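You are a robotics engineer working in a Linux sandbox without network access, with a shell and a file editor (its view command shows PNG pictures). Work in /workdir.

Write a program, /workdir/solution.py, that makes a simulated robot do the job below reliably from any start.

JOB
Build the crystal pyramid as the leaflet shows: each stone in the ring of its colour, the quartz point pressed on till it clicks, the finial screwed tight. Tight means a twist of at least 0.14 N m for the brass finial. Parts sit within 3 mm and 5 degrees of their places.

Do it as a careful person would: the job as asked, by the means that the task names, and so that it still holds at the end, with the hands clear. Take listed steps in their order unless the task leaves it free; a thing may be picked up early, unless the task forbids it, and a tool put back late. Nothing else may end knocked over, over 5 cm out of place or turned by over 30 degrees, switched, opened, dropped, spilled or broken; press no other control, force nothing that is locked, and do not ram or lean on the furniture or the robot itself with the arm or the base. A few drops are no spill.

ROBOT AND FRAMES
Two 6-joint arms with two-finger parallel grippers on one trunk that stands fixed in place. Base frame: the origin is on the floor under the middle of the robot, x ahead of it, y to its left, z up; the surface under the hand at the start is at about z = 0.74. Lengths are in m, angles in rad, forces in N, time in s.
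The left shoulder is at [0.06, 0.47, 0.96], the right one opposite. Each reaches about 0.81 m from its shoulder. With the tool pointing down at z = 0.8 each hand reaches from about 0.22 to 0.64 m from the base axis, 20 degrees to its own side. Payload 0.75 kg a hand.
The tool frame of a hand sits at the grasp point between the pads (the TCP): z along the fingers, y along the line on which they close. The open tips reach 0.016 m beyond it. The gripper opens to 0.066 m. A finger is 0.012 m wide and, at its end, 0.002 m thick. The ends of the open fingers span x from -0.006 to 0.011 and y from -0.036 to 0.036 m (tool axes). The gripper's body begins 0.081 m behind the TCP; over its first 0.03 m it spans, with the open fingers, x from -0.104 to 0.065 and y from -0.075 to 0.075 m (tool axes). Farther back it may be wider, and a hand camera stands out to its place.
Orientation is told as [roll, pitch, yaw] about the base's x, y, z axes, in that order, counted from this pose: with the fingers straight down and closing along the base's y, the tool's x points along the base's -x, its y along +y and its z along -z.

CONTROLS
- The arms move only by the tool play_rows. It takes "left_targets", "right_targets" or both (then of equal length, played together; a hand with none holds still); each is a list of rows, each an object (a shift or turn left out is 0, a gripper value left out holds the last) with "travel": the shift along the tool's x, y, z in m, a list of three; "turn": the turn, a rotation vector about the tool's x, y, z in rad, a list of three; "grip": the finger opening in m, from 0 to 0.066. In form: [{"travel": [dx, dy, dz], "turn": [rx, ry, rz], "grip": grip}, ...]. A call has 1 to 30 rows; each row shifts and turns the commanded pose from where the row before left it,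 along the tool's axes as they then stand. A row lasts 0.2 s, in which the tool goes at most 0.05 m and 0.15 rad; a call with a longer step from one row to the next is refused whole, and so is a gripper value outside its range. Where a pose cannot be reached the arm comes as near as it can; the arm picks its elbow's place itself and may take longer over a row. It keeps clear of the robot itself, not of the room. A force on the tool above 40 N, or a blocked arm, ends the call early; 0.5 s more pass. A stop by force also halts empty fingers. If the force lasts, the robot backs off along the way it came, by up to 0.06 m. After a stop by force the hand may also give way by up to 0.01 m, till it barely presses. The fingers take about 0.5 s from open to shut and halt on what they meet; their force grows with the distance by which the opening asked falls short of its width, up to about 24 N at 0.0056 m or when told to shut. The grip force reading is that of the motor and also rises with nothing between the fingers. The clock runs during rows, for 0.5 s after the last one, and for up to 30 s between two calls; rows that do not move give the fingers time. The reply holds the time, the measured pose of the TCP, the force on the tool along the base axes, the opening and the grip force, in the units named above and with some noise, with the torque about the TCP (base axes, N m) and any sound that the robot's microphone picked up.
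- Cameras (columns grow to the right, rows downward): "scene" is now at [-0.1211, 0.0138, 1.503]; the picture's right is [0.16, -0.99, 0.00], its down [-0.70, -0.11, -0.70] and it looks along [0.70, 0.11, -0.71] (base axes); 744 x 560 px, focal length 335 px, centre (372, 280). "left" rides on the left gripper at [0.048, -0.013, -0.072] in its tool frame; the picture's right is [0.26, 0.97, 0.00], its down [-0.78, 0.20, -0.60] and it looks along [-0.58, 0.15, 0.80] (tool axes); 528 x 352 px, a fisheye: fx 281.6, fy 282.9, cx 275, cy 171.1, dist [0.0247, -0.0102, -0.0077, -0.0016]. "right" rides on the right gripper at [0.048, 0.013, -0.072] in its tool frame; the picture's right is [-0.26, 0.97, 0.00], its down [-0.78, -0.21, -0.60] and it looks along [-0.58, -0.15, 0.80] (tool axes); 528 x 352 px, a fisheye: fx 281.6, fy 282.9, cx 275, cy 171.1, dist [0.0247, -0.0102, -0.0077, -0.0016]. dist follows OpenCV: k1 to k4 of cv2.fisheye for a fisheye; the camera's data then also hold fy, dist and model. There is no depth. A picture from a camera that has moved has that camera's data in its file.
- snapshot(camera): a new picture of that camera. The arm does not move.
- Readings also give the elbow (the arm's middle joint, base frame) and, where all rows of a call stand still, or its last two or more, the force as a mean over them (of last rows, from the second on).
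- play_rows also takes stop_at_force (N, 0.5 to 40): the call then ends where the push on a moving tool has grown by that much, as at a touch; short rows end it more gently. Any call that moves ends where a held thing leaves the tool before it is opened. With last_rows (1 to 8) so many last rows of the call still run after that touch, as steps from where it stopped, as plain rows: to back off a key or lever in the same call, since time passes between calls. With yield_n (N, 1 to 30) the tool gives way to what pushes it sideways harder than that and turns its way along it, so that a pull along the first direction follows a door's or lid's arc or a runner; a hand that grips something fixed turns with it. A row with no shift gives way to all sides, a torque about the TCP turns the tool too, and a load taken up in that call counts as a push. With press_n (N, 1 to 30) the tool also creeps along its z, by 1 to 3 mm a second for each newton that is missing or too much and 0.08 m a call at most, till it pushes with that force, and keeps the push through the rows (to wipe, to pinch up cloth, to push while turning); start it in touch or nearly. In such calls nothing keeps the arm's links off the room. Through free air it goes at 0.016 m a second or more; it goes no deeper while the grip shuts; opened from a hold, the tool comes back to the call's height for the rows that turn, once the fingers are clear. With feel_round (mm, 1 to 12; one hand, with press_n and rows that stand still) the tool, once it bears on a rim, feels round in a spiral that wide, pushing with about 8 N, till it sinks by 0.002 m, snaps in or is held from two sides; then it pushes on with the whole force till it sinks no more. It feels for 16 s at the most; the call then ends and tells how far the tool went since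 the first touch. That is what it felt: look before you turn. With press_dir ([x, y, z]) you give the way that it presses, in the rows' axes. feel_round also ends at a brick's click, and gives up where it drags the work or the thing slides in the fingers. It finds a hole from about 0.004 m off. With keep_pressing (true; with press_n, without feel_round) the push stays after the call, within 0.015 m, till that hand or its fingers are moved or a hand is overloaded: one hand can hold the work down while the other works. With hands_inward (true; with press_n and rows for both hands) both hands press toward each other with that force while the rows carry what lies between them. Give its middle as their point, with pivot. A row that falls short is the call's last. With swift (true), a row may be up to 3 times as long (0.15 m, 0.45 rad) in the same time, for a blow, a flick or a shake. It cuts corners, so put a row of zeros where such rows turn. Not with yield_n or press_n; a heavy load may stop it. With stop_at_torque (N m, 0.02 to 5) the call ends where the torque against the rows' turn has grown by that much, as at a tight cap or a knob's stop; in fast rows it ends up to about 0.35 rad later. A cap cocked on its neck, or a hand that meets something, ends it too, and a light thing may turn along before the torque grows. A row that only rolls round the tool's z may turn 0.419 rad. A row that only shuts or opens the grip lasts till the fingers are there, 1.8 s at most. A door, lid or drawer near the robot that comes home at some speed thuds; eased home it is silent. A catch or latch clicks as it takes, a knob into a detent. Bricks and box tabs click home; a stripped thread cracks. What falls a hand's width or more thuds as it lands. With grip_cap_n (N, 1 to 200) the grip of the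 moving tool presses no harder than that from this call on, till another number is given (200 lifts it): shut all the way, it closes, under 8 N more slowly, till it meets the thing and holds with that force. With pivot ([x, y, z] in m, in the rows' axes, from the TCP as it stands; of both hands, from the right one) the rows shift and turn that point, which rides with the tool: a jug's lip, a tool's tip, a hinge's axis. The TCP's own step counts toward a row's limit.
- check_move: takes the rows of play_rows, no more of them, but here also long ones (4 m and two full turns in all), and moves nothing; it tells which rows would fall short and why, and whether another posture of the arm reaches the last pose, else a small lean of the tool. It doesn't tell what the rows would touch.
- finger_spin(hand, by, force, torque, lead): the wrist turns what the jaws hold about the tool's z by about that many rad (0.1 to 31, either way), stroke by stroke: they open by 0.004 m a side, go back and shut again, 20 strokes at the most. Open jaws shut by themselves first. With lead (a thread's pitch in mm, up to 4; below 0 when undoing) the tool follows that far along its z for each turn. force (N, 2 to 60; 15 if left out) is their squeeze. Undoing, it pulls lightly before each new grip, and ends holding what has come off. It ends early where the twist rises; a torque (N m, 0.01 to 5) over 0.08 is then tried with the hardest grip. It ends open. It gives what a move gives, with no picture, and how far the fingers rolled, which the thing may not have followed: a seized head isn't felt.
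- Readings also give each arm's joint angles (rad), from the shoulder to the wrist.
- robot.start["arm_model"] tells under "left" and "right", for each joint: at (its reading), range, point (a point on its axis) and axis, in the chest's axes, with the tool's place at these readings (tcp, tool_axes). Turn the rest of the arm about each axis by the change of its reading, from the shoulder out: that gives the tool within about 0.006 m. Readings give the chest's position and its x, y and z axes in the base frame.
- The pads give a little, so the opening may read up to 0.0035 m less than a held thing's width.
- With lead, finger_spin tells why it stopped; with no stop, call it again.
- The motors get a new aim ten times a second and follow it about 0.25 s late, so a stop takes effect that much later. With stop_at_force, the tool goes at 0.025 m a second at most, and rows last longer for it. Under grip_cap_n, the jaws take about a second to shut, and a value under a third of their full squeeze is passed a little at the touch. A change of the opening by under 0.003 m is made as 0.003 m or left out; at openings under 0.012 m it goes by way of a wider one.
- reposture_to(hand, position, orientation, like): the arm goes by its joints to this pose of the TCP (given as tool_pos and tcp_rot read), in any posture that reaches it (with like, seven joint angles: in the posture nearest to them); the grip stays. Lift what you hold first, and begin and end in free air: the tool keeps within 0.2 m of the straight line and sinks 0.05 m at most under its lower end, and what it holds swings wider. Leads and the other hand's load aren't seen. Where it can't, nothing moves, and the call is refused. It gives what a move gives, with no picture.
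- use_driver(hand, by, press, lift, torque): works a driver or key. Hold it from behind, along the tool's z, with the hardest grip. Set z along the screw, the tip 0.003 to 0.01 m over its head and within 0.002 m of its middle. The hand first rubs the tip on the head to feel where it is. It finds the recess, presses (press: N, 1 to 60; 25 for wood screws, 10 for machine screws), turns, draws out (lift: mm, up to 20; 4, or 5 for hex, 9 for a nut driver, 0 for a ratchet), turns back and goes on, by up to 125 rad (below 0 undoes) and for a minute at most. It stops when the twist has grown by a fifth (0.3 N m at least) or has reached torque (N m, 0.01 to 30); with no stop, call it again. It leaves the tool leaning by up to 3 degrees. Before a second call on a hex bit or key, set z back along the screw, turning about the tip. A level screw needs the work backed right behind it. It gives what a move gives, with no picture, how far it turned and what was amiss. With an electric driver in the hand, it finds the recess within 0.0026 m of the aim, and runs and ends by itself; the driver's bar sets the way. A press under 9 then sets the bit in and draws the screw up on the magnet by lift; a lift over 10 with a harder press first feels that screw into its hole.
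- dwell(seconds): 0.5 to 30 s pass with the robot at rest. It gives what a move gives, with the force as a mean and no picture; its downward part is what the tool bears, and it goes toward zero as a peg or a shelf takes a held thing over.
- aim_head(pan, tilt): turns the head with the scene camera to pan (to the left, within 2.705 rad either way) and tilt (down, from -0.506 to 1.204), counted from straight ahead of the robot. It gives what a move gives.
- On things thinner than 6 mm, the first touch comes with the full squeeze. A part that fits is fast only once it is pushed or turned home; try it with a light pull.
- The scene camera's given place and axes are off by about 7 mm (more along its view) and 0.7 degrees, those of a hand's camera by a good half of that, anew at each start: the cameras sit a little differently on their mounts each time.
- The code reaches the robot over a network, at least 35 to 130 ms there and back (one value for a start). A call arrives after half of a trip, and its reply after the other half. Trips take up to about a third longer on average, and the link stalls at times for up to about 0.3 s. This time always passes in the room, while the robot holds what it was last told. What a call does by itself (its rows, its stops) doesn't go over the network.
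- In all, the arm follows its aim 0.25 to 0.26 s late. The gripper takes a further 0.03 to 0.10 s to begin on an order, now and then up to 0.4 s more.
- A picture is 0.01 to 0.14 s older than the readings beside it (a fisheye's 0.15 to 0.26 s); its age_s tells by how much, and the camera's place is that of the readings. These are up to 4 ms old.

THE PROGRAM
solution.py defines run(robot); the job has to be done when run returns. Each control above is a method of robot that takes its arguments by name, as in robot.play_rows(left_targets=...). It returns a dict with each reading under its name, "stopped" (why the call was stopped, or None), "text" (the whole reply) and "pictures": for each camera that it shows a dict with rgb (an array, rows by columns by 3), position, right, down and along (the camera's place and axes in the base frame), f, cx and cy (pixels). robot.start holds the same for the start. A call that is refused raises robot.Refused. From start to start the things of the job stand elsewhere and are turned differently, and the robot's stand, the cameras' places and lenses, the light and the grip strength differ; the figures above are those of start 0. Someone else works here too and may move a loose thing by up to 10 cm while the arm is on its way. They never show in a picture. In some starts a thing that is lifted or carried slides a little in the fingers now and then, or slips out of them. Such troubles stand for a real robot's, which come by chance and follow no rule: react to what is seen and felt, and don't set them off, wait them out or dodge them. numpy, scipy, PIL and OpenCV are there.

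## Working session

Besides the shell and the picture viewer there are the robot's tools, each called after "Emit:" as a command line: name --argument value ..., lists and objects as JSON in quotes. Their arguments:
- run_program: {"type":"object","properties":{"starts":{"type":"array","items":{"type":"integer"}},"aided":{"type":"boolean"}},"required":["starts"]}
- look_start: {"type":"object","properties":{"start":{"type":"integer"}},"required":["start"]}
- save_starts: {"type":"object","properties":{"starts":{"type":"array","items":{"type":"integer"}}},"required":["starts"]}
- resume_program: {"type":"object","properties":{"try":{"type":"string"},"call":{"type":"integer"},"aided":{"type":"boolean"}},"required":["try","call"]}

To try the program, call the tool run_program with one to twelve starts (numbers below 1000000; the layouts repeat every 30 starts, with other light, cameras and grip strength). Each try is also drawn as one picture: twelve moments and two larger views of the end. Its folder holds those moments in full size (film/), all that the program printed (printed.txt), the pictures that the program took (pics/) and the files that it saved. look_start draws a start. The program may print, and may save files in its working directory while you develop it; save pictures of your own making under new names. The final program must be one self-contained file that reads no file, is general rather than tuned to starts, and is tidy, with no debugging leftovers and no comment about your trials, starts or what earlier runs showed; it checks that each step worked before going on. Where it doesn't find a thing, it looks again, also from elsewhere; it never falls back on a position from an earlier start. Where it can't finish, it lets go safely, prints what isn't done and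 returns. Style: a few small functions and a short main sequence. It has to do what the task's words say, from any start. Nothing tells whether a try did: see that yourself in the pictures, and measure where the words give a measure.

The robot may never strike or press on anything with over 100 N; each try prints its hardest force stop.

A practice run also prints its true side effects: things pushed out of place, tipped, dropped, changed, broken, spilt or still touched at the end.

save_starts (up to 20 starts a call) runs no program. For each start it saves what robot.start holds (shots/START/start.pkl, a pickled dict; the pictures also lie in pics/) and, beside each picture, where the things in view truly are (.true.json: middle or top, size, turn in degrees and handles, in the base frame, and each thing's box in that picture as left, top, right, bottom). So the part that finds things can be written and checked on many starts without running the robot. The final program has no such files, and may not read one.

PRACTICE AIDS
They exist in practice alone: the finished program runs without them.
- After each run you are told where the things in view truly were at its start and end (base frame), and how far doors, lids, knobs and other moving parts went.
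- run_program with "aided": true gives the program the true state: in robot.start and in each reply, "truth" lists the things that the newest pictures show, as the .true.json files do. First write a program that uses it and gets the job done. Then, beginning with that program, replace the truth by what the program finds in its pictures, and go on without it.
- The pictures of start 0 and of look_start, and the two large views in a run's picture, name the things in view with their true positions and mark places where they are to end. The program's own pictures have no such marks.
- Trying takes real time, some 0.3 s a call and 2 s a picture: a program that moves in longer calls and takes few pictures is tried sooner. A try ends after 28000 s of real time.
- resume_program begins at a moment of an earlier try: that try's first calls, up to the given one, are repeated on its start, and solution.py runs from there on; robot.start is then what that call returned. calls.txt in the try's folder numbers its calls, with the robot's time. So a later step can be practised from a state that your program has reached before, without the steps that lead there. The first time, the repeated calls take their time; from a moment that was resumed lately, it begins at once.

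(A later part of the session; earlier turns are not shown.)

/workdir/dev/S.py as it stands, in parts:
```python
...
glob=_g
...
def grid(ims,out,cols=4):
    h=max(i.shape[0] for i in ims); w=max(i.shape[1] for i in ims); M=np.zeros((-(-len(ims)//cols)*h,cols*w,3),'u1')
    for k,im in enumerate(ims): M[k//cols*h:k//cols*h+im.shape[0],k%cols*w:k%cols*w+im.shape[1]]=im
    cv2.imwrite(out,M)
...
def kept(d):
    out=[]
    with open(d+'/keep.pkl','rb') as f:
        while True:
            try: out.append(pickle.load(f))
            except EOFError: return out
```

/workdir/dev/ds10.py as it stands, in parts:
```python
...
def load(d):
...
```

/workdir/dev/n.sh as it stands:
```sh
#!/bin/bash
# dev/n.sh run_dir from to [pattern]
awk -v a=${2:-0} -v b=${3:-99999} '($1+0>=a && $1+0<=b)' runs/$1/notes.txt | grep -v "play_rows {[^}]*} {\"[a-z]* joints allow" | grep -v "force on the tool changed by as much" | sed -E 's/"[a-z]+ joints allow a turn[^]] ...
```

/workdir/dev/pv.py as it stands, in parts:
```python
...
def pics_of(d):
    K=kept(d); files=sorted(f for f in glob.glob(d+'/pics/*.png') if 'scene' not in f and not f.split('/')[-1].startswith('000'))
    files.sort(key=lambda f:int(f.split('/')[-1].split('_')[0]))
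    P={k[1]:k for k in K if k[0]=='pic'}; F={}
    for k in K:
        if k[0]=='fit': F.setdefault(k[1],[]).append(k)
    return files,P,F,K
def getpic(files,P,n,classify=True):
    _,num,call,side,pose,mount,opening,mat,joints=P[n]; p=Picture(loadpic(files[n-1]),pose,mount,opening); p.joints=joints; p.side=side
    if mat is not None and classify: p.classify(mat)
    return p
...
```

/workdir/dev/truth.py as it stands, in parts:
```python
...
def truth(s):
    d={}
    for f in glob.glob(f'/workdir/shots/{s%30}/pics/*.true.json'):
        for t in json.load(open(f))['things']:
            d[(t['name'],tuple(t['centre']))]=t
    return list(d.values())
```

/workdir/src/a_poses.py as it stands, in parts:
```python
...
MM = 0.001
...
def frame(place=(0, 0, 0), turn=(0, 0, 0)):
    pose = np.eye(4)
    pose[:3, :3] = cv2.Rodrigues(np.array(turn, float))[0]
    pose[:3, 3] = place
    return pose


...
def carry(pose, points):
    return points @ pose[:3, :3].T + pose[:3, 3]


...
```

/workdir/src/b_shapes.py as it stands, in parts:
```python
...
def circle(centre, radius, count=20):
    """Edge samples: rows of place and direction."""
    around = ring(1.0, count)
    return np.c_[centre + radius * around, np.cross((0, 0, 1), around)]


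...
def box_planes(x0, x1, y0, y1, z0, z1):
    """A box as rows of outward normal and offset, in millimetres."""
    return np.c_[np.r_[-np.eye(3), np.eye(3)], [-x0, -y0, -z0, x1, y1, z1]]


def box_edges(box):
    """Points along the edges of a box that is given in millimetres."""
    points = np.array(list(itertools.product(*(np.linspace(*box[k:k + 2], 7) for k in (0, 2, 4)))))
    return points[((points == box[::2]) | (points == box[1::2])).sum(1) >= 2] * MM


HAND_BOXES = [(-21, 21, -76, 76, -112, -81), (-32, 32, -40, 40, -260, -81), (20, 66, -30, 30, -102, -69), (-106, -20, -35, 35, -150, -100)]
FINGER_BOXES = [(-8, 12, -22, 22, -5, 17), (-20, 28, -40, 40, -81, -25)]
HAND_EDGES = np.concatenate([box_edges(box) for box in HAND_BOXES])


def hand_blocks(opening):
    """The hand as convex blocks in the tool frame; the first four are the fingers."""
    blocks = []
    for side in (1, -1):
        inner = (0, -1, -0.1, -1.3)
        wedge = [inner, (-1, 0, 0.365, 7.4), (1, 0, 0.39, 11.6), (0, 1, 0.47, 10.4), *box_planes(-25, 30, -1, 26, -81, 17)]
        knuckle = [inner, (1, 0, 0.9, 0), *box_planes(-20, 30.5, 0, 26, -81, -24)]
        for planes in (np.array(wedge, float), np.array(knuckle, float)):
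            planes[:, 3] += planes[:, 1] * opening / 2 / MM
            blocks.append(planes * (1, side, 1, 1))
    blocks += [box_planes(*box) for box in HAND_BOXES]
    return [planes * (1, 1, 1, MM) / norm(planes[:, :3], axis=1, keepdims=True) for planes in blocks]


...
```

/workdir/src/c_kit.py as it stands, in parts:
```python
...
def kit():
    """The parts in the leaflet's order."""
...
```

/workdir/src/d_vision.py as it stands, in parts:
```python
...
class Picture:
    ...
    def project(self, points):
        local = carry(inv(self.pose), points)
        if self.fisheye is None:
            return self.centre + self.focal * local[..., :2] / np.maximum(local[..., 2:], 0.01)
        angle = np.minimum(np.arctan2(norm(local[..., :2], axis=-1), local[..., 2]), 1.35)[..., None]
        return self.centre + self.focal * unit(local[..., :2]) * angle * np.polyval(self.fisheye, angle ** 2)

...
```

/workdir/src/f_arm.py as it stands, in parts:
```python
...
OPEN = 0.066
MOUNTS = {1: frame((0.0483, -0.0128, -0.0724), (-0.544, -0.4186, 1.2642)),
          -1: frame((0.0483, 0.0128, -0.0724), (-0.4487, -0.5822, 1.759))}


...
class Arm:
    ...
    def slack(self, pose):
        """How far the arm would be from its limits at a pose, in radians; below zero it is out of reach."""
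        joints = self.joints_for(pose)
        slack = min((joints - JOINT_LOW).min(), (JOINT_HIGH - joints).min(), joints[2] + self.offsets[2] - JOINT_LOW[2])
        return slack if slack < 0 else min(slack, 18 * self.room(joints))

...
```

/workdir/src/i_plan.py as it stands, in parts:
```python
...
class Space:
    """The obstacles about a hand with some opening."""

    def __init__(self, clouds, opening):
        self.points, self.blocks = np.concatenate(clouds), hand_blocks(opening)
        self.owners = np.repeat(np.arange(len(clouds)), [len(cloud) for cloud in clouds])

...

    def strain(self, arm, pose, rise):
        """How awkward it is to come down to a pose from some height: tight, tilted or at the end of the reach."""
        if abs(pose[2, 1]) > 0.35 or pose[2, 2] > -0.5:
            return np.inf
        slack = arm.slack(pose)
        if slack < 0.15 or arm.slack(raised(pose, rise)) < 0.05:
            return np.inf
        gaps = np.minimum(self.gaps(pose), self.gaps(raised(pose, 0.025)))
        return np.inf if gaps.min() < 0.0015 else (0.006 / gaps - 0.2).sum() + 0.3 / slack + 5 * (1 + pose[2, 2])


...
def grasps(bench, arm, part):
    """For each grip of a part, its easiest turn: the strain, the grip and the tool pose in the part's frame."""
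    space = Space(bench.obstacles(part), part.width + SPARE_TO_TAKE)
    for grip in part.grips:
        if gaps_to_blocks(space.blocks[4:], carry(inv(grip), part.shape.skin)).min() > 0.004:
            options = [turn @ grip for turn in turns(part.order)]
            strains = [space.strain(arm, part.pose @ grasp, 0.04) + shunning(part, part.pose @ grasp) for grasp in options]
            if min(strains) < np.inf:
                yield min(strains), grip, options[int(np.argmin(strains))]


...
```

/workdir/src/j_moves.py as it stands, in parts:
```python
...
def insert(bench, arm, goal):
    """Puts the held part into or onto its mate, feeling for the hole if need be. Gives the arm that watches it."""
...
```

```bash
cd /workdir && for d in runs/013_*; do echo == $d; ls $d | tr '\n' ' '; echo; grep -h PROBE $d/notes.txt $d/printed.txt 2>/dev/null | head -30; done | cut -c1-200 | head -170
```

```text
== runs/013_start61
calls.txt film film.png keep.pkl log.pkl notes.txt pics printed.txt solution.py 
== runs/013_start63
calls.txt film film.png keep.pkl log.pkl notes.txt pics printed.txt solution.py 
== runs/013_start64
calls.txt film film.png keep.pkl log.pkl notes.txt pics printed.txt solution.py 
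== runs/013_start68
calls.txt film film.png keep.pkl log.pkl notes.txt pics printed.txt solution.py 
== runs/013_start70
calls.txt film film.png keep.pkl log.pkl notes.txt pics printed.txt solution.py 
  67   166  PROBE [ 41.6  28.2 -65.2] True [ 3.2 -1.1  0.5]
  71   172  PROBE [ 51.8  10.4 -71.3] True [-0.2  0.4 -1.6]
  75   178  PROBE [ 48.8   9.4 -91.3] True [-0.2 -0.5 -1. ]
  79   186  PROBE [ 49.8  15.9 -97.6] False [ 1.4 -1.   0.8]
  83   193  PROBE [ 33.2  28.5 -68. ] True [-4.3  1.8 -0.4]
  87   198  PROBE [ 49.   21.  -57.8] True [-5.7  5.   0.6]
  98   216  PROBE [ 51.2   1.8 -94.3] False [ 1.2 -0.2  1.3]
 102   222  PROBE [ 56.4 -29.6 -59.1] True [-3.7  0.4 -0.2]
 106   229  PROBE [ 44.7 -20.7 -95.4] False [ 0.6 -1.4  0.6]
 110   238  PROBE [ 57.6 -19.5 -96.6] False [2.6 0.3 1.1]
 114   245  PROBE [ 44.5  -9.7 -69.9] True [ 3.4 -0.6  3.8]
 118   252  PROBE [ 66.7   0.6 -95.5] False [ 1.7 -0.8  0.8]
== runs/013_start71
calls.txt film film.png keep.pkl log.pkl notes.txt pics printed.txt solution.py 
  61   163  PROBE [ 49.5  10.  -63.2] True [ 5.6 -3.8 -1.2]
  65   170  PROBE [ 50.5  19.7 -94.8] True [ 4.2 -2.5 -0.6]
  69   178  PROBE [ 58.3  20.5 -90.3] True [ 5.2 -3.3 -0.5]
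  73   184  PROBE [ 35.3  11.1 -47.3] True [-4.2  2.3 -0.3]
== runs/013_start72
calls.txt film film.png keep.pkl log.pkl notes.txt pics printed.txt solution.py 
  61   169  PROBE [ 42.1  29.5 -96.6] False [0.1 1.  0.8]
  65   178  PROBE [ 56.7  28.9 -99.8] True [ 4.4 -1.6 -0.7]
  69   184  PROBE [ 49.1   9.8 -62.2] True [ 0.7  0.1 -0.9]
  80   203  PROBE [ 65.6 -18.9 -95.8] False [-0.6 -0.2  1.2]
  84   212  PROBE [ 49.9 -10.  -94.3] True [ 1.2 -0.7  3.5]
  88   219  PROBE [ 57.8 -21.7 -78.4] True [ 0.3 -0.1  0.8]
  92   227  PROBE [ 65.2  -9.6 -96.6] False [0.  0.4 1.2]
  96   235  PROBE [ 59.6 -30.6 -79.3] True [-1.2  0.   0.7]
 100   243  PROBE [ 50.1 -30.2 -92. ] True [-0.9  0.7  2.2]
 104   252  PROBE [ 49.1  -0.8 -98. ] False [-1.   0.5  1.2]
 108   261  PROBE [ 67.6 -29.9 -96. ] False [-0.1 -0.1  1.2]
 112   270  PROBE [ 58.2   0.4 -95.7] False [-0.1 -0.3  2. ]
== runs/013_start73
calls.txt film film.png keep.pkl log.pkl notes.txt pics printed.txt solution.py 
  61   168  PROBE [ 49.2  11.2 -97.6] False [-0.8  0.5  2. ]
  65   174  PROBE [ 42.1  19.8 -55.5] True [-4.9  1.8 -0.4]
  69   181  PROBE [ 42.2  30.6 -95.9] False [-0.3 -0.2  1.8]
  80   198  PROBE [ 65.3 -10.3 -64.9] True [ 5.  -1.2 -0.4]
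  84   205  PROBE [ 36.3 -28.5 -93.2] False [ 0.9 -0.9  1.2]
  88   214  PROBE [ 40.    1.5 -97.8] False [-2.  -0.7  2.3]
  92   222  PROBE [ 42.2 -10.4 -94.7] False [-0.3 -0.2  1.5]
  96   231  PROBE [ 50.7   0.7 -94.4] False [ 0.2 -0.3  2. ]
 100   239  PROBE [ 42.3 -20.4 -95.1] False [-1.8  0.1  1.7]
 104   248  PROBE [ 59.1 -29.8 -95.9] False [-2.6  0.4  2.1]
 108   256  PROBE [ 65.9 -31.1 -96.4] False [-0.3  0.2  1.6]
 112   263  PROBE [ 48.5 -29.3 -61.6] True [ 3.1 -0.3  0.2]
== runs/013_start75
calls.txt film film.png keep.pkl log.pkl notes.txt pics printed.txt solution.py 
== runs/013_start76
calls.txt film film.png keep.pkl log.pkl notes.txt pics printed.txt solution.py 
== runs/013_start77
calls.txt film film.png keep.pkl log.pkl notes.txt pics printed.txt solution.py 
  64   171  PROBE [ 65.2   8.4 -74.3] True [-0.9  0.7  1. ]
  68   179  PROBE [ 41.6  11.7 -91.1] False [-2.5  0.9  1.1]
  72   186  PROBE [ 50.9  19.9 -61.2] True [-6.2  2.5  1.1]
  76   190  PROBE [ 50.8  10.5 -51.8] True [-6.5  4.2  0.8]
  80   197  PROBE [ 41.8  20.3 -95.1] False [-2.1  1.5  1. ]
  84   206  PROBE [ 41.6  30.9 -96. ] False [2.  0.5 1. ]
  88   212  PROBE [ 34.2  10.2 -58.1] True [-4.4  1.8 -0.4]
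  99   230  PROBE [ 34.6 -20.7 -96.7] False [ 0.3 -0.6  1.1]
 103   239  PROBE [ 49.3 -30.1 -95.3] False [-1.3  1.3  1.1]
 107   248  PROBE [ 41.7 -29.5 -93.6] False [ 1.1 -0.3  2.3]
 111   256  PROBE [ 42.1  -9.5 -96.5] False [-1.7 -0.3  0.4]
 115   263  PROBE [ 50.8 -19.3 -72.3] True [ 1.9 -0.9  0.8]
== runs/013_start78
calls.txt film film.png keep.pkl log.pkl notes.txt pics printed.txt solution.py 
  61   166  PROBE [ 49.9  10.1 -82.2] True [-6.1  4.2  0. ]
  65   171  PROBE [ 40.6  18.2 -64.5] True [-2.   1.1 -0.4]
  69   177  PROBE [ 52.6  25.9 -56.3] True [-7.1  4.1  0.7]
  73   181  PROBE [ 33.9  29.  -62. ] True [ 4.3 -2.  -0.1]
  84   198  PROBE [ 50.8  -9.9 -82.6] True [ 3.3 -0.8  4.8]
  88   204  PROBE [ 34.6 -20.3 -61.8] True [ 1.  -0.9 -0.4]
  92   211  PROBE [ 42.5 -20.6 -94.2] False [-1.2 -0.5  1.7]
  96   220  PROBE [ 33.8 -30.  -96.5] False [0.7 0.4 1.9]
 100   228  PROBE [ 59.1 -30.  -95. ] False [ 1.  -0.1  1.4]
 104   237  PROBE [ 65.3 -20.2 -95.7] False [-0.7 -0.1  1.4]
 108   246  PROBE [ 34.5   0.6 -96.2] False [-0.8  0.1  2.1]
 112   254  PROBE [ 41.5 -29.5 -95.3] False [ 0.  -0.8  1.5]
```

```bash
cd /workdir && cat > /tmp/hand.py <<'EOF'
import sys; sys.path.insert(0,'/workdir/dev')
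from pv import *
for s in (61,63,64,68,75,76):
    d='/workdir/runs/013_start%d'%s
    files,P,F,K=pics_of(d)
    H=[k for k in K if k[0]=='hand']
    print(s,[k[1] for k in H])
    if s in (61,64):
        ims=[]
        for _,n,pose in H:
            p=getpic(files,P,n,False)
            sc=2
            im=cv2.resize(p.rgb[...,::-1],None,fx=sc,fy=sc,interpolation=cv2.INTER_CUBIC)
            for box,c in zip(HAND_BOXES,[(0,255,0),(255,0,0),(0,0,255),(0,255,255)]):
                uv=p.project(carry(pose,box_edges(box)))
                for u,v in (uv+.5)*sc-.5: cv2.circle(im,(int(u),int(v)),1,c,-1)
            c=p.project(carry(pose,np.array([[0.0,0,-0.07]])))[0]*sc
            ims.append(cv2.getRectSubPix(im,(620,520),tuple(c)))
        grid(ims,'/tmp/h%d.png'%s,3)
EOF
python3 /tmp/hand.py
```

```text
61 [23, 24, 25, 26, 27]
63 [23, 24, 25, 26, 27]
64 [23, 24, 25, 26, 27]
68 [23, 24, 25, 26, 27]
75 [23, 24, 25, 26, 27]
76 [23, 24, 25, 26, 27]
```

View /tmp/h61.png

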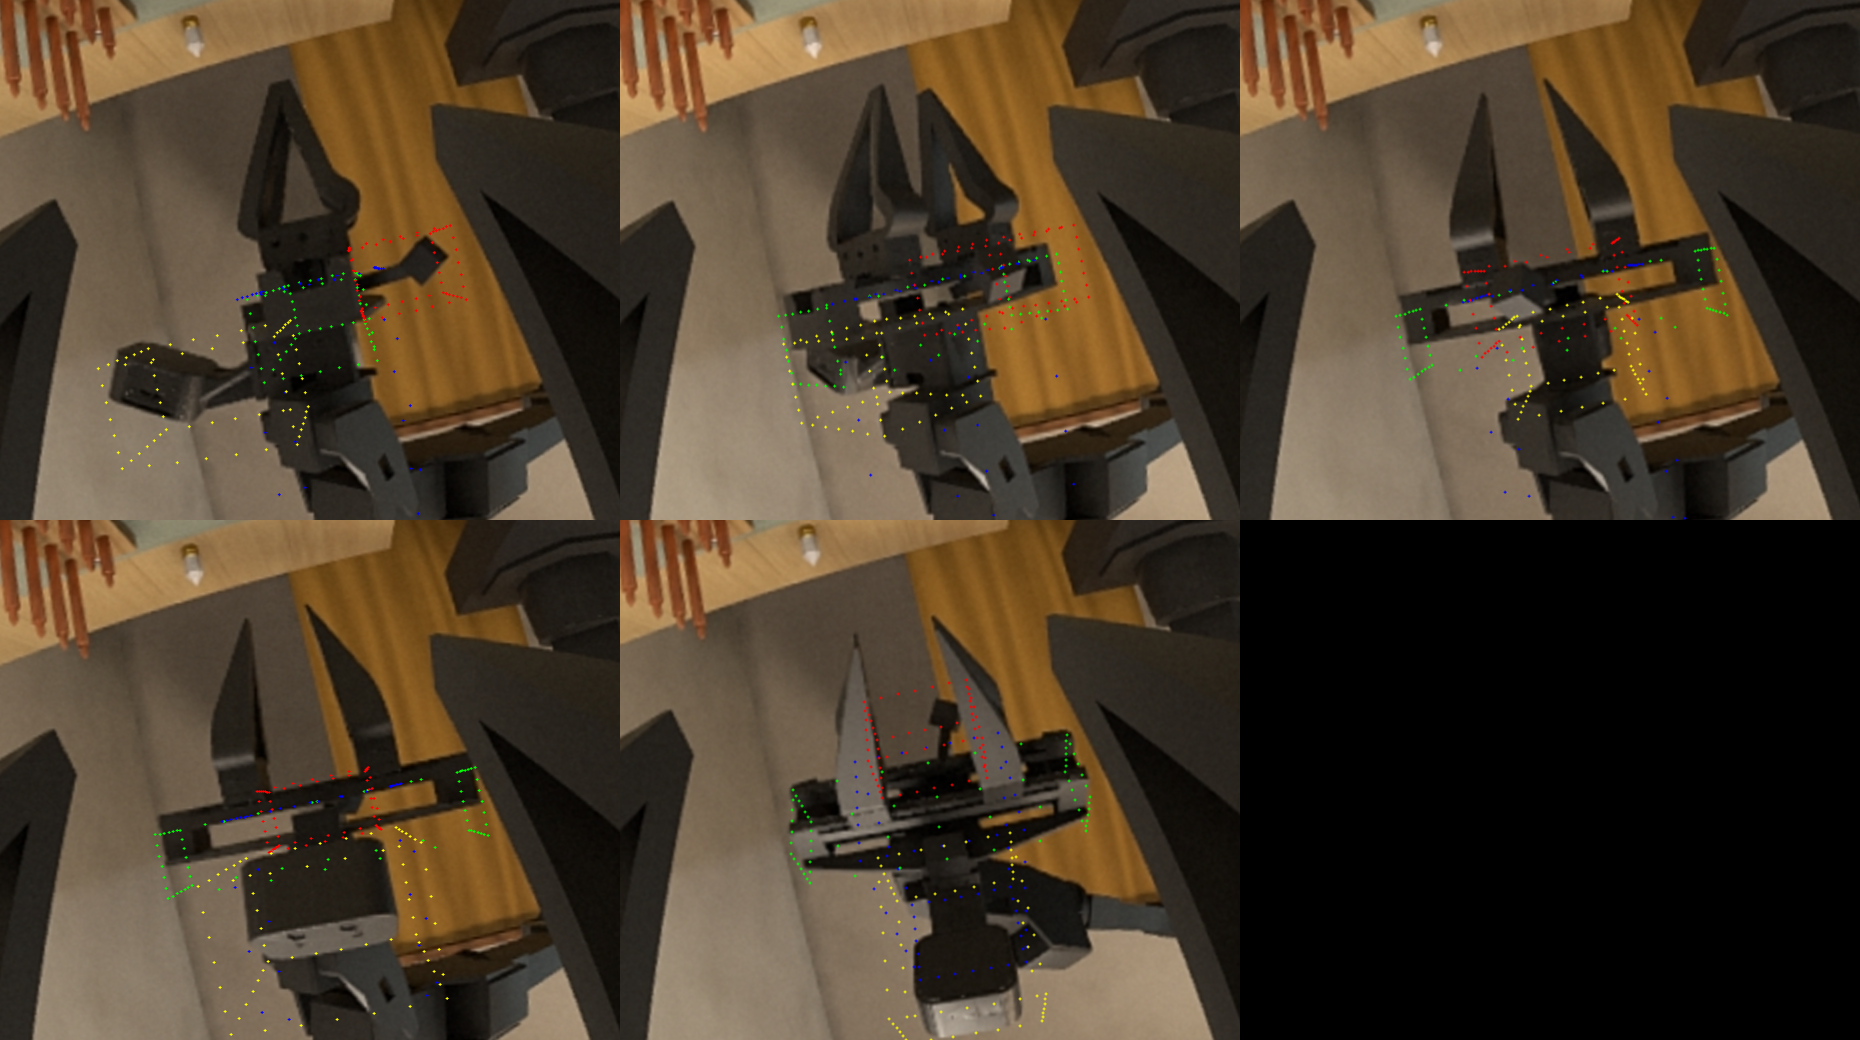

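```bash
cd /workdir && cat > /tmp/hand2.py <<'EOF'
import sys; sys.path.insert(0,'/workdir/dev')
from pv import *
ims=[]
for s in (61,64,75):
    d='/workdir/runs/013_start%d'%s
    files,P,F,K=pics_of(d)
    H=[k for k in K if k[0]=='hand']
    st=[k for k in K if k[0]=='state'][0][4]
    print(s, st['arms'][0]['mount'][:3,3]*1e3)
    for _,n,pose in H:
        if n==26: continue
        p=getpic(files,P,n,False)
        sc=5
        im=cv2.resize((255*(p.rgb[...,::-1]/255.)**0.7).astype('u1'),None,fx=sc,fy=sc,interpolation=cv2.INTER_CUBIC)
        for box,c in zip([(43,64,-25,-4,-90,-69),(20,46,-18,-4,-92,-79)],[(0,255,0),(0,0,255)]):
            uv=p.project(carry(pose,box_edges(box)))
            for u,v in (uv+.5)*sc-.5: cv2.circle(im,(int(u),int(v)),1,c,-1)
        c=p.project(carry(pose,np.array([[0.04,-0.013,-0.08]])))[0]*sc
        ims.append(cv2.getRectSubPix(im,(460,360),tuple(c)))
grid(ims,'/tmp/v.png',4)
EOF
python3 /tmp/hand2.py
```

```text
61 [ 45.34 -13.67 -72.06]
64 [ 52.06 -17.34 -75.12]
75 [ 47.99 -15.77 -68.41]
```

View /tmp/v.png

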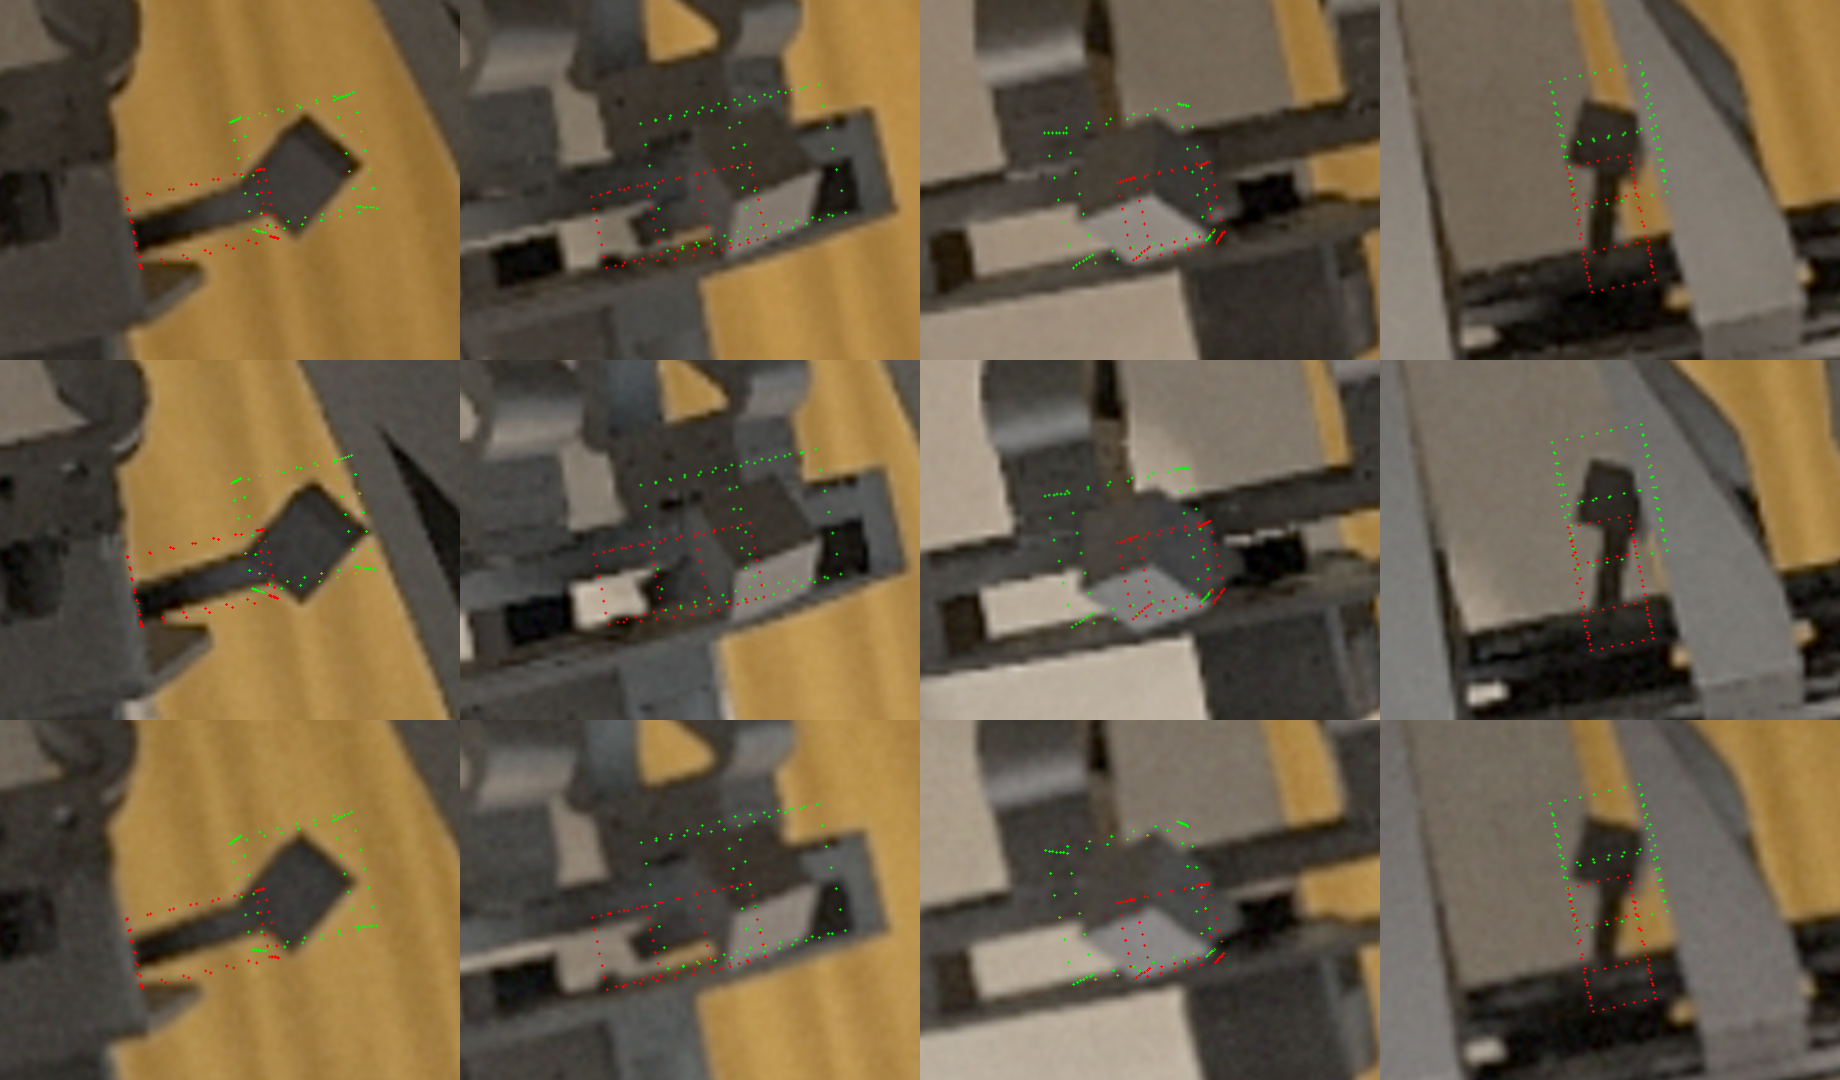

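```bash
cd /workdir; cat runs/013_start61/printed.txt | head -20; dev/n.sh 013_start61 0 70 'search|solved|TROUBLE|END'; ls shots | tr '\n' ' '; cat dev/truth.py | head -40
```

```text
 4 5 search plinth 0.56@[473 -42 740]
 33 67 solved 14 rms [0.3 0.6 0.4 2.1 2.2 1.2] lens [np.float64(0.9), np.float64(1.1)]
 33 67 solved 14 rms [0.3 0.6 0.4 2.1 2.2 1.2] lens [np.float64(0.9), np.float64(1.1)]
 33 67 solved 14 rms [0.3 0.6 0.4 2.1 2.2 1.2] lens [np.float64(0.9), np.float64(1.1)]
 52 116 search rack 0.83@[585 161 740] 0.49@[585 201 740] 0.46@[586 121 740] 0.44@[540 341 740]
 52 116 search tie frame 0.51@[569 -398 738] 0.13@[544 -320 740]
 52 116 search pyramid frame 0.71@[447 -218 740]
 52 116 search coil 0.84@[623 79 740]
 52 116 search blue stone 0.92@[384 103 740]
 52 116 search pink stone 0.82@[479 272 740]
 52 116 search purple stone 0.89@[311 53 740]
 52 116 search green stone 0.93@[616 -178 741]
 52 116 search finial 0.81@[330 -365 740] 0.29@[356 531 742] 0.28@[300 532 740] 0.25@[327 534 741]
 52 116 search disc 0.82@[610 -240 740] 0.35@[612 -535 740] 0.29@[577 -542 740]
 52 116 search quartz point 0.55@[483 408 740] 0.08@[688 -97 740] 0.07@[687 -124 741] 0.05@[688 -73 741]
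 65 174 END cpu 49.98
0 1 10 11 12 13 14 15 16 17 18 19 2 20 21 22 23 24 25 26 27 28 29 3 4 5 6 7 8 9 import json,glob
def truth(s):
    d={}
    for f in glob.glob(f'/workdir/shots/{s%30}/pics/*.true.json'):
        for t in json.load(open(f))['things']:
            d[(t['name'],tuple(t['centre']))]=t
    return list(d.values())
```

```bash
cd /workdir && cat > /tmp/chk.py <<'EOF'
import sys; sys.path.insert(0,'/workdir/dev')
from S import *
from truth import truth
LAY=pickle.load(open('dev/lay10.pkl','rb'))
LAY={k:v for k,v in LAY.items()}
names=['plinth','rack']+[p.name for p in kit()]
for d in sorted(glob.glob('runs/013_*')):
    s=int(d.split('start')[1]); st=[k for k in kept(d) if k[0]=='state'][0][4]
    T=truth(s); out=[]
    for n,p in zip(names,st['parts']):
        if p['pose'] is None: out.append(n+' NONE'); continue
        c=p['pose'][:3,3]
        if n=='rack': continue
        e=min(norm(np.array(t['centre'][:2])-c[:2]) for t in T)
        out.append('%.0f'%(e*1e3))
    print(s,' '.join(out))
    LAY[s]=(st['bench']['mat'],st['bench']['clutter'],[p['pose'] for p in st['parts']],[a['offsets'] for a in st['arms']])
pickle.dump(LAY,open('dev/lay22.pkl','wb'))
print([t['name'] for t in truth(61)])
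EOF
python3 /tmp/chk.py; for s in 63 64 68 70 71 72 73 75 76 77 78; do grep -E 'search|solved' runs/013_start$s/notes.txt | tail -12 | sed -E 's/^ *[0-9]+ +[0-9]+ +//; s/np.float64//g; s/search //; s/@\[[^]]*\]//g; s/ +/ /g' | tr '\n' ';' | cut -c1-330; echo; done
```

```text
61 7 7 9 7 126 7 7 6 6 6 5 6 8 6 6 6 6 157 159 298
63 3 4 4 2 164 4 4 5 5 4 4 5 6 4 4 5 5 182 102 136
64 7 9 6 6 125 10 10 10 10 6 9 5 9 9 9 9 9 211 205 138
68 7 9 9 7 71 9 9 9 9 10 5 4 7 8 8 8 8 150 186 192
70 10 10 6 6 88 9 9 9 9 7 7 8 8 9 8 8 8 283 180 303
71 7 9 9 3 125 9 9 10 10 7 4 10 7 8 9 9 10 252 135 131
72 4 4 3 5 73 3 3 3 3 4 3 3 4 3 3 3 3 163 153 112
73 4 5 4 4 80 5 5 6 6 7 6 3 6 5 5 5 5 296 355 166
75 2 1 2 2 79 1 1 1 1 1 2 3 1 1 1 1 1 217 146 71
76 3 4 3 3 97 4 4 4 4 4 5 4 4 4 4 4 4 314 351 135
77 4 4 4 6 98 4 3 3 3 4 4 3 3 4 4 3 3 239 152 58
78 4 3 3 5 82 2 2 2 2 1 2 3 2 3 2 2 2 235 189 345
['walnut plinth', 'tall copper post', 'tall copper post', 'tall copper post', 'tall copper post', 'short copper post', 'short copper post', 'short copper post', 'short copper post', 'brass spindle', 'black spiral disc', 'copper coil', 'purple stone', 'green stone', 'blue stone', 'pink stone']
solved 14 rms [0.7 0.6 0.5 2.7 2.3 1.8] lens [(1.7), (0.9)];rack 0.77 0.47 0.43 0.42;tie frame 0.55;pyramid frame 0.65;coil 0.83;blue stone 0.67;pink stone 0.78;purple stone 0.84;green stone 0.71;finial 0.66 0.45 0.37 0.24;disc 0.76;quartz point 0.58 0.11 0.05 0.04;

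solved 14 rms [0.6 0.5 0.5 2. 2.6 1.7] lens [(2.1), (1.2)];rack 0.84 0.50 0.46 0.45;tie frame 0.62;pyramid frame 0.61 0.44;coil 0.82;blue stone 0.89;pink stone 0.82;purple stone 0.84;green stone 0.91;finial 0.77;disc 0.80 0.32;quartz point 0.63 0.07 0.05 0.05;

solved 14 rms [0.8 0.5 0.3 2.3 2.8 2. ] lens [(0.8), (0.2)];rack 0.85 0.51 0.48 0.45;tie frame 0.61;pyramid frame 0.63;coil 0.83 0.47;blue stone 0.79;pink stone 0.81;purple stone 0.85;green stone 0.91;finial 0.77 0.23 0.12;disc 0.79 0.31 0.30;quartz point 0.72 0.14 0.13 0.13;

solved 14 rms [0.9 0.7 1.5 3.1 7.4 2.1] lens [(0.4), (2.2)];rack 0.72 0.45 0.38 0.36;tie frame 0.66;pyramid frame 0.66;coil 0.71 0.42;blue stone 0.67;pink stone 0.55;purple stone 0.75;green stone 0.86 0.41;finial 0.68 0.23 0.20 0.16;disc 0.71 0.32 0.29 0.05;quartz point 0.54 0.10 0.06 0.05;

solved 14 rms [0.6 0.8 0.5 1.7 1.6 1. ] lens [(1.6), (0.9)];rack 0.85 0.52 0.45 0.40;tie frame 0.70;pyramid frame 0.77;coil 0.76 0.39 0.14;blue stone 0.89;pink stone 0.75;purple stone 0.66;green stone 0.96 0.40;finial 0.77;disc 0.83 0.83 0.36 0.24;quartz point 0.70 0.12 0.06 0.04;

solved 13 rms [0.7 0.4 0.5 2.5 3. 1. ] lens [(1.9), (0.1)];rack 0.85 0.56 0.45 0.41;tie frame 0.67;pyramid frame 0.75;coil 0.85 0.30;blue stone 0.85;pink stone 0.84;purple stone 0.83;green stone 0.91 0.31;finial 0.80;disc 0.86 0.86 0.33 0.33;quartz point 0.78 0.14 0.09 0.05;

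solved 14 rms [0.6 0.8 0.4 2.1 1.8 1.7] lens [(0.5), (1.0)];rack 0.81 0.50 0.44 0.42;tie frame 0.66;pyramid frame 0.69 0.64;coil 0.81 0.37 0.25;blue stone 0.66;pink stone 0.60;purple stone 0.90;green stone 0.82 0.29;finial 0.81;disc 0.83 0.83 0.35 0.24;quartz point 0.70 0.13 0.08;

solved 14 rms [1. 0.4 0.7 3.6 2.7 2.6] lens [(0.5), (0.1)];rack 0.79 0.47 0.40 0.38;tie frame 0.64;pyramid frame 0.69;coil 0.79 0.13;blue stone 0.58;pink stone 0.65;purple stone 0.58;green stone 0.81;finial 0.74;disc 0.73 0.33;quartz point 0.65;

solved 14 rms [0.9 0.7 0.6 3.1 2.5 2.6] lens [(1.9), (2.8)];rack 0.83 0.49 0.47 0.42;tie frame 0.63;pyramid frame 0.62;coil 0.81;blue stone 0.66;pink stone 0.71;purple stone 0.84;green stone 0.85;finial 0.75;disc 0.77 0.77 0.35 0.33;quartz point 0.64 0.13 0.12 0.08;

solved 14 rms [0.3 0.7 0.5 2.9 2.4 1.6] lens [(0.8), (0.3)];rack 0.87 0.55 0.47 0.42;tie frame 0.66;pyramid frame 0.73;coil 0.65 0.33 0.18 0.13;blue stone 0.79;pink stone 0.83;purple stone 0.68;green stone 0.86 0.41 0.41;finial 0.83;disc 0.81 0.38 0.21 0.19;quartz point 0.67;

solved 14 rms [0.2 0.9 0.5 3.4 4.6 2.4] lens [(0.5), (1.6)];rack 0.78 0.48 0.40 0.40;tie frame 0.62;pyramid frame 0.61 0.27;coil 0.75;blue stone 0.68;pink stone 0.69;purple stone 0.75;green stone 0.61 0.35 0.33 0.29;finial 0.65 0.27 0.27 0.24;disc 0.60 0.35 0.35 0.15;quartz point 0.60 0.04;
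```

```bash
cd /workdir && python3 - <<'EOF'
import re
def sub(f,a,b,n=1):
    s=open(f).read(); assert s.count(a)>=1,(f,a); 
    if n==1: assert s.count(a)==1,(f,a,s.count(a))
    open(f,'w').write(s.replace(a,b))
sub('src/b_shapes.py','''HAND_BOXES = [(-21, 21, -76, 76, -112, -81), (-32, 32, -40, 40, -260, -81), (20, 66, -30, 30, -102, -69), (-106, -20, -35, 35, -150, -100)]
FINGER_BOXES = [(-8, 12, -22, 22, -5, 17), (-20, 28, -40, 40, -81, -25)]
HAND_EDGES = np.concatenate([box_edges(box) for box in HAND_BOXES])


def hand_blocks(opening):
    """The hand as convex blocks in the tool frame; the first four are the fingers."""
''','''HAND_BOXES = [(-21, 21, -76, 76, -112, -81), (-32, 36, -40, 40, -260, -94), (20, 50, -17, 17, -92, -81), (-106, -20, -30, 30, -150, -100)]
FINGER_BOXES = [(-8, 12, -22, 22, -5, 17), (-20, 28, -40, 40, -81, -25)]
CAMERA_BOX = (-8, 8, -8, 8, -18, -3)
MOUNTS = {1: frame((0.0483, -0.0128, -0.0724), (-0.544, -0.4186, 1.2642)),
          -1: frame((0.0483, 0.0128, -0.0724), (-0.4487, -0.5822, 1.759))}
HAND_EDGES = np.concatenate([*map(box_edges, HAND_BOXES), *(carry(mount, box_edges(CAMERA_BOX))[::3] for mount in MOUNTS.values())])


def hand_blocks(opening, side=1):
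    """The left (1) or right (-1) hand as convex blocks in the tool frame; the first four are the fingers."""
''')
sub('src/b_shapes.py','''    for side in (1, -1):
        inner =''','''    for finger in (1, -1):
        inner =''')
sub('src/b_shapes.py','''            blocks.append(planes * (1, side, 1, 1))
    blocks += [box_planes(*box) for box in HAND_BOXES]
''','''            blocks.append(planes * (1, finger, 1, 1))
    camera = box_planes(*CAMERA_BOX)[:, :3] @ MOUNTS[side][:3, :3].T
    blocks += [*(box_planes(*box) for box in HAND_BOXES), np.c_[camera, box_planes(*CAMERA_BOX)[:, 3] + camera @ MOUNTS[side][:3, 3] / MM]]
''')
sub('src/f_arm.py','''MOUNTS = {1: frame((0.0483, -0.0128, -0.0724), (-0.544, -0.4186, 1.2642)),
          -1: frame((0.0483, 0.0128, -0.0724), (-0.4487, -0.5822, 1.759))}
''','')
sub('src/i_plan.py','''    def __init__(self, clouds, opening):
        self.points, self.blocks = np.concatenate(clouds), hand_blocks(opening)
''','''    def __init__(self, arm, clouds, opening):
        self.arm, self.points, self.blocks = arm, np.concatenate(clouds), hand_blocks(opening, arm.side)
''')
sub('src/i_plan.py','def strain(self, arm, pose, rise):','def strain(self, pose, rise):')
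sub('src/i_plan.py','''        slack = arm.slack(pose)
        if slack < 0.15 or arm.slack(raised''','''        slack = self.arm.slack(pose)
        if slack < 0.15 or self.arm.slack(raised''')
for f in ('src/i_plan.py','src/j_moves.py'):
    s=open(f).read(); s=s.replace('Space(bench.','Space(arm, bench.').replace('space.strain(arm, ','space.strain('); open(f,'w').write(s)
EOF
grep -n "Space(" src/*.py | cut -c1-170; (timeout 560 python3 dev/dry.py dev/lay22.pkl 0 > /tmp/d0.txt 2>&1 &) ; timeout 560 python3 dev/dry.py dev/lay22.pkl 1 > /tmp/d1.txt 2>&1; sleep 15; cat /tmp/d0.txt /tmp/d1.txt | cut -c1-420
```

```text
src/i_plan.py:41:    space = Space(arm, bench.obstacles(part), part.width + SPARE_TO_TAKE)
src/i_plan.py:52:    space, best = Space(arm, bench.obstacles(part), part.width + SPARE_TO_LEAVE), NO_PLAN
src/i_plan.py:135:        space, options = Space(arm, bench.obstacles(plinth, *blocking), plinth.width + SPARE_TO_LEAVE), []
src/j_moves.py:5:    space = Space(arm, bench.obstacles(arm.load), max(opening or 0, arm.opening))
src/j_moves.py:39:    space = Space(arm, bench.obstacles(), OPEN)
src/j_moves.py:65:    space, back = Space(arm, bench.obstacles(), OPEN), pose[:3, 2] * (0.6, 0.6, 1) / pose[2, 2]
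src/j_moves.py:178:    if Space(arm, bench.obstacles(part), part.width).gaps(home).min() < 0:
30 F:dis 2.6 F:qua 2.4 r=0.49 [0.34 0.07] sp 3.2/10 di 3.8/-10 co 3.4/10 qu 2.4/0 ta 2.6/0 ta 2.5/0 ta 2.7/0 ta 2.3/0 bl 7.2/20 pi 5.7/-30 pu 13.4/45 gr 9.1/-10 sh 2.0/0 sh 2.0/0 sh 2.1/0 sh 3.9/10 ti R3.8/0 py R2.1/20 Fr4.5 Fl4.0 fi 1.9/0 23
35 F:coi 2.7 F:pin 2.2 F:fin 3.7 r=0.45 [0.34 0.12] sp 3.6/10 di 3.8/10 co 2.8/-10 qu 4.2/-10 ta 3.2/0 ta 2.7/0 ta 2.7/0 ta 1.7/0 bl 6.0/20 pi 6.1/20 pu 5.1/30 gr 13.2/45 sh 3.0/0 sh 2.0/0 sh 2.0/0 sh 2.1/0 ti R4.2/0 py R3.0/30 fi 1.8/0 26
37 F:dis 3.0 r=0.49 [0.34 0.07] sp 3.2/-10 di 4.0/10 co 3.6/-10 qu R3.2/10 ta 2.6/0 ta 2.5/0 ta 2.7/0 ta 2.4/0 bl 6.3/0 pi 5.4/30 pu 13.7/45 gr 6.6/0 sh 2.0/0 sh 1.9/0 sh 2.1/0 sh 3.9/10 ti R3.9/0 py R2.1/20 Fr4.8 Fl4.0 fi 1.9/0 23
44 F:dis 3.4 r=0.43 [0.36 0.16] sp 3.1/10 di 3.9/10 co 2.8/-10 qu 4.0/10 ta 2.6/0 ta 2.6/10 ta 3.1/0 ta 1.7/0 bl 5.6/30 pi 5.6/30 pu 5.7/20 gr 7.2/30 sh 2.0/0 sh 1.9/0 sh 2.7/0 sh 1.7/0 ti R4.7/0 py 1.8/10 Fl4.1 fi 1.8/0 22
54 F:pur 2.2 F:pyr 3.6 r=0.46 [0.35 0.12] sp 3.2/10 di R5.8/30 co 2.8/0 qu 2.3/0 ta 2.6/0 ta 3.0/0 ta 2.6/10 ta 1.8/0 bl 6.4/0 pi 6.1/0 pu 6.0/0 gr 5.5/30 sh 2.0/0 sh 3.0/0 sh 1.9/0 sh 1.8/0 ti R4.2/0 py 1.3/-10 Fr3.8 fi 2.5/0 23
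61 F:blu 2.4 F:pur 2.6 r=0.47 [0.39 0.14] F-inf [0.59 0.16] sp inf/ di R9.1/45 F-inf [0.62 0.08] co inf/ qu 2.3/0 ta 4.5/-10 ta 3.5/0 ta 3.2/0 ta 2.7/0 bl 6.0/0 pi 5.9/0 pu 5.1/30 gr R6.1/30 sh 2.6/10 sh 2.4/0 sh 2.2/0 sh 3.3/0 ti R4.4/0 py R4.7/45 Fr4.0 fi 2.4/0 21
64 F:coi 2.5 F:blu 2.6 F:pur 2.6 r=0.46 [0.38 0.14] F-inf [0.58 0.16] sp inf/ di R8.1/45 co 2.8/-10 qu R4.8/30 ta 3.9/0 ta 3.3/0 ta 3.0/0 ta 2.6/0 bl 5.9/0 pi 6.8/30 pu 5.3/30 gr 6.2/0 sh 2.5/0 sh 2.4/0 sh 2.2/0 sh 3.0/0 ti R4.4/0 py R4.5/-45 Fr4.3 fi 2.2/0 22
70 F:dis 3.1 F:coi 2.8 F:pur 3.9 F:gre 3.2 r=0.47 [0.34 0.09] sp 4.3/0 di 4.2/10 co 3.0/-10 qu 2.3/0 ta 3.5/0 ta 2.9/0 ta 2.7/0 ta 1.9/0 bl 6.3/0 pi 5.9/0 pu 5.7/30 gr 5.9/0 sh 3.3/0 sh 2.1/0 sh 2.1/0 sh 1.9/0 ti R4.0/0 py R2.2/-20 Fr4.3 Fl3.6 fi 1.7/0 32
72 F:pin 2.2 F:gre 2.8 r=0.45 [0.35 0.13] sp 3.4/10 di 4.4/10 co R5.3/30 qu 3.0/-10 ta 2.7/0 ta 2.7/0 ta 3.2/0 ta 1.8/0 bl 6.7/0 pi 6.1/0 pu 5.8/20 gr 6.0/0 sh 2.0/0 sh 2.2/0 sh 2.9/0 sh 1.8/0 ti R4.2/0 py R3.2/30 Fr7.6 fi 2.2/0 20
75 F:coi 2.4 F:qua 3.0 F:pin 2.9 F:pur 2.9 F:pyr 7.3 r=0.43 [0.39 0.19] sp 5.1/20 Fr3.7 di 3.8/10 co 2.8/0 qu 2.2/0 ta 3.8/0 ta 3.1/0 ta 3.0/0 ta 2.0/10 bl 5.8/20 pi 5.7/20 pu 5.2/30 gr 7.1/20 sh 3.1/0 sh 2.1/0 sh 2.2/0 sh 1.9/0 Fr5.1 ti 4.6/0 py 5.5/45 Fr3.3 fi 1.8/0 27
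77 F:dis 2.6 F:qua 3.1 F:pin 4.1 r=0.40 [0.33 0.17] sp 4.1/0 di 3.8/-10 co R7.0/-45 qu 2.4/0 ta 2.9/0 ta 2.9/0 ta 2.7/0 ta 2.3/0 bl 5.8/0 pi 5.4/-30 pu 6.8/0 gr 6.2/20 sh 2.1/0 sh 2.3/0 sh 2.2/0 sh 2.4/10 ti R5.3/0 py 3.5/30 Fr3.4 fi 1.8/0 22
32 F:qua 2.0 F:pin 2.2 r=0.48 [0.42 0.16] sp 6.4/30 F-inf [0.71 0.26] di inf/ co 4.3/20 qu 2.5/10 ta 4.5/10 ta 4.0/10 ta 3.5/10 ta 3.2/0 bl 6.4/0 pi 5.1/30 pu 5.3/30 gr 14.2/45 sh 2.7/0 sh 2.4/0 sh 2.3/0 sh 3.5/0 Fr6.2 Fr6.6 Fr6.3 Fr6.6 ti inf/ Fr4.4 py 2.3/20 Fr6.1 fi 2.5/0 16
36 F:dis 3.0 F:blu 2.1 r=0.44 [0.34 0.13] sp 3.7/0 di 3.7/-10 co R5.9/30 qu 3.1/-10 ta 2.7/0 ta 2.8/0 ta 2.7/0 ta 2.3/0 bl 5.9/0 pi 6.5/0 pu 13.8/45 gr 6.0/20 sh 2.0/0 sh 2.1/0 sh 2.0/0 sh 2.7/0 ti R4.2/0 py R3.0/-30 Fr3.8 fi 2.2/0 22
39 r=0.41 [0.39 0.21] sp 5.3/20 Fr10.0 di 3.8/10 co 4.9/30 Fr3.2 qu 2.5/0 ta 3.9/0 ta 3.1/0 ta 3.1/0 ta 2.0/10 bl 6.7/-30 Fr3.9 pi 5.9/0 pu 6.6/30 gr 5.5/30 sh 3.0/10 sh 2.1/0 sh 2.3/0 sh 1.8/10 Fr4.8 ti 4.3/0 py 3.0/-20 Fr3.4 fi 1.8/0 21
51 F:dis 2.3 r=0.46 [0.34 0.11] sp 3.6/10 di 3.7/10 co R7.5/45 qu 4.3/30 ta 2.7/0 ta 2.7/0 ta 3.1/0 ta 1.8/0 bl 6.0/30 pi 8.5/-10 pu 6.6/0 gr 6.0/20 sh 2.1/0 sh 2.0/0 sh 2.9/0 sh 1.8/0 ti R4.3/0 py R2.8/-30 Fr3.7 fi 2.5/0 19
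59 F:qua 2.4 F:pur 2.4 r=0.49 [0.43 0.16] sp 5.1/20 di 3.8/-10 Fr5.6 co 3.1/10 qu 2.4/-10 ta 3.7/10 ta 3.5/0 ta 3.3/10 ta 3.2/0 bl 6.1/0 pi 5.1/30 pu 5.2/30 gr 6.0/0 sh 2.5/0 sh 2.3/0 sh 2.3/0 sh 4.1/10 F-inf [ 0.72 -0.21] ti inf/ py 3.7/-30 Fl3.5 fi 1.7/0 23
63 F:dis 3.3 F:blu 3.0 F:pur 3.6 r=0.43 [0.38 0.18] F-inf [0.58 0.16] sp inf/ di 4.1/-10 Fr3.4 co 2.8/0 Fr4.0 qu 2.4/0 ta 4.3/10 ta 3.4/0 ta 3.1/0 ta 2.7/0 bl 5.9/0 pi 6.1/30 pu 5.7/30 gr 5.6/30 sh 2.5/0 sh 2.5/0 sh 2.1/0 sh 2.7/10 Fr3.4 ti 5.4/0 Fr3.7 py 1.6/10 Fr3.6 fi 1.9/0 31
68 F:qua 2.3 F:pur 2.4 F:gre 2.8 r=0.46 [0.43 0.2 ] sp 6.5/-30 F-inf [0.69 0.2 ] di inf/ Fr4.7 co 3.1/10 qu 2.3/0 ta 4.5/10 ta 4.2/10 ta 3.4/10 ta 3.0/10 bl 6.0/0 pi 5.2/30 pu 5.6/30 gr 5.9/20 sh 2.7/0 sh 2.5/0 sh 2.3/0 sh 2.9/0 Fr3.4 ti 4.7/0 Fr4.5 py 2.1/-10 Fr4.0 fi 2.4/0 21
71 F:qua 2.8 F:blu 2.7 F:gre 2.9 r=0.44 [0.33 0.12] sp 3.9/0 di 4.5/-10 co R4.4/-20 qu 2.5/-10 ta 2.8/0 ta 3.1/0 ta 2.7/0 ta 1.9/0 bl 6.4/0 pi R5.3/30 pu 5.6/20 gr 5.8/30 sh 2.2/0 sh 2.7/0 sh 1.9/0 sh 2.0/0 ti R4.2/0 py R3.0/30 Fr3.7 fi 2.4/0 24
73 F:pur 2.6 r=0.48 [0.34 0.08] sp 3.6/10 di 3.9/10 co 2.9/-10 qu 2.5/0 ta 2.8/0 ta 2.7/0 ta 2.7/0 ta 2.3/0 bl 6.0/0 pi 5.7/30 pu 6.3/0 gr 7.0/0 sh 2.0/0 sh 2.1/0 sh 2.1/0 sh 3.1/0 ti R3.9/0 py R2.1/-20 Fr4.6 Fl3.8 fi 1.8/0 26
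76 F:dis 3.6 F:coi 3.2 F:qua 3.7 F:pur 4.5 F:gre 4.3 F:fin 4.7 r=0.43 [0.39 0.19] F-inf [0.59 0.15] sp inf/ di 4.2/-10 co 4.3/0 qu 2.6/10 ta 4.5/-10 ta 3.5/0 ta 3.7/0 ta 2.1/10 bl 5.4/30 pi 7.2/30 pu 5.9/20 gr 5.8/20 sh 2.8/0 sh 2.3/0 sh 3.0/0 sh 1.9/10 Fr3.4 ti 4.6/0 Fr4.5 py 1.6/10 fi 2.5/0 29
78 F:dis 2.4 F:coi 3.8 F:qua 2.7 r=0.46 [0.34 0.11] sp 4.0/0 di 3.9/-10 co 3.0/10 qu 2.5/0 ta 2.9/0 ta 2.8/0 ta 2.7/0 ta 2.3/0 bl 6.2/20 pi 5.7/-30 pu 6.1/0 gr 6.2/0 sh 2.1/0 sh 2.1/0 sh 2.0/0 sh 2.9/0 ti R3.9/0 py R2.8/-30 Fr4.3 fi 2.4/0 23
```

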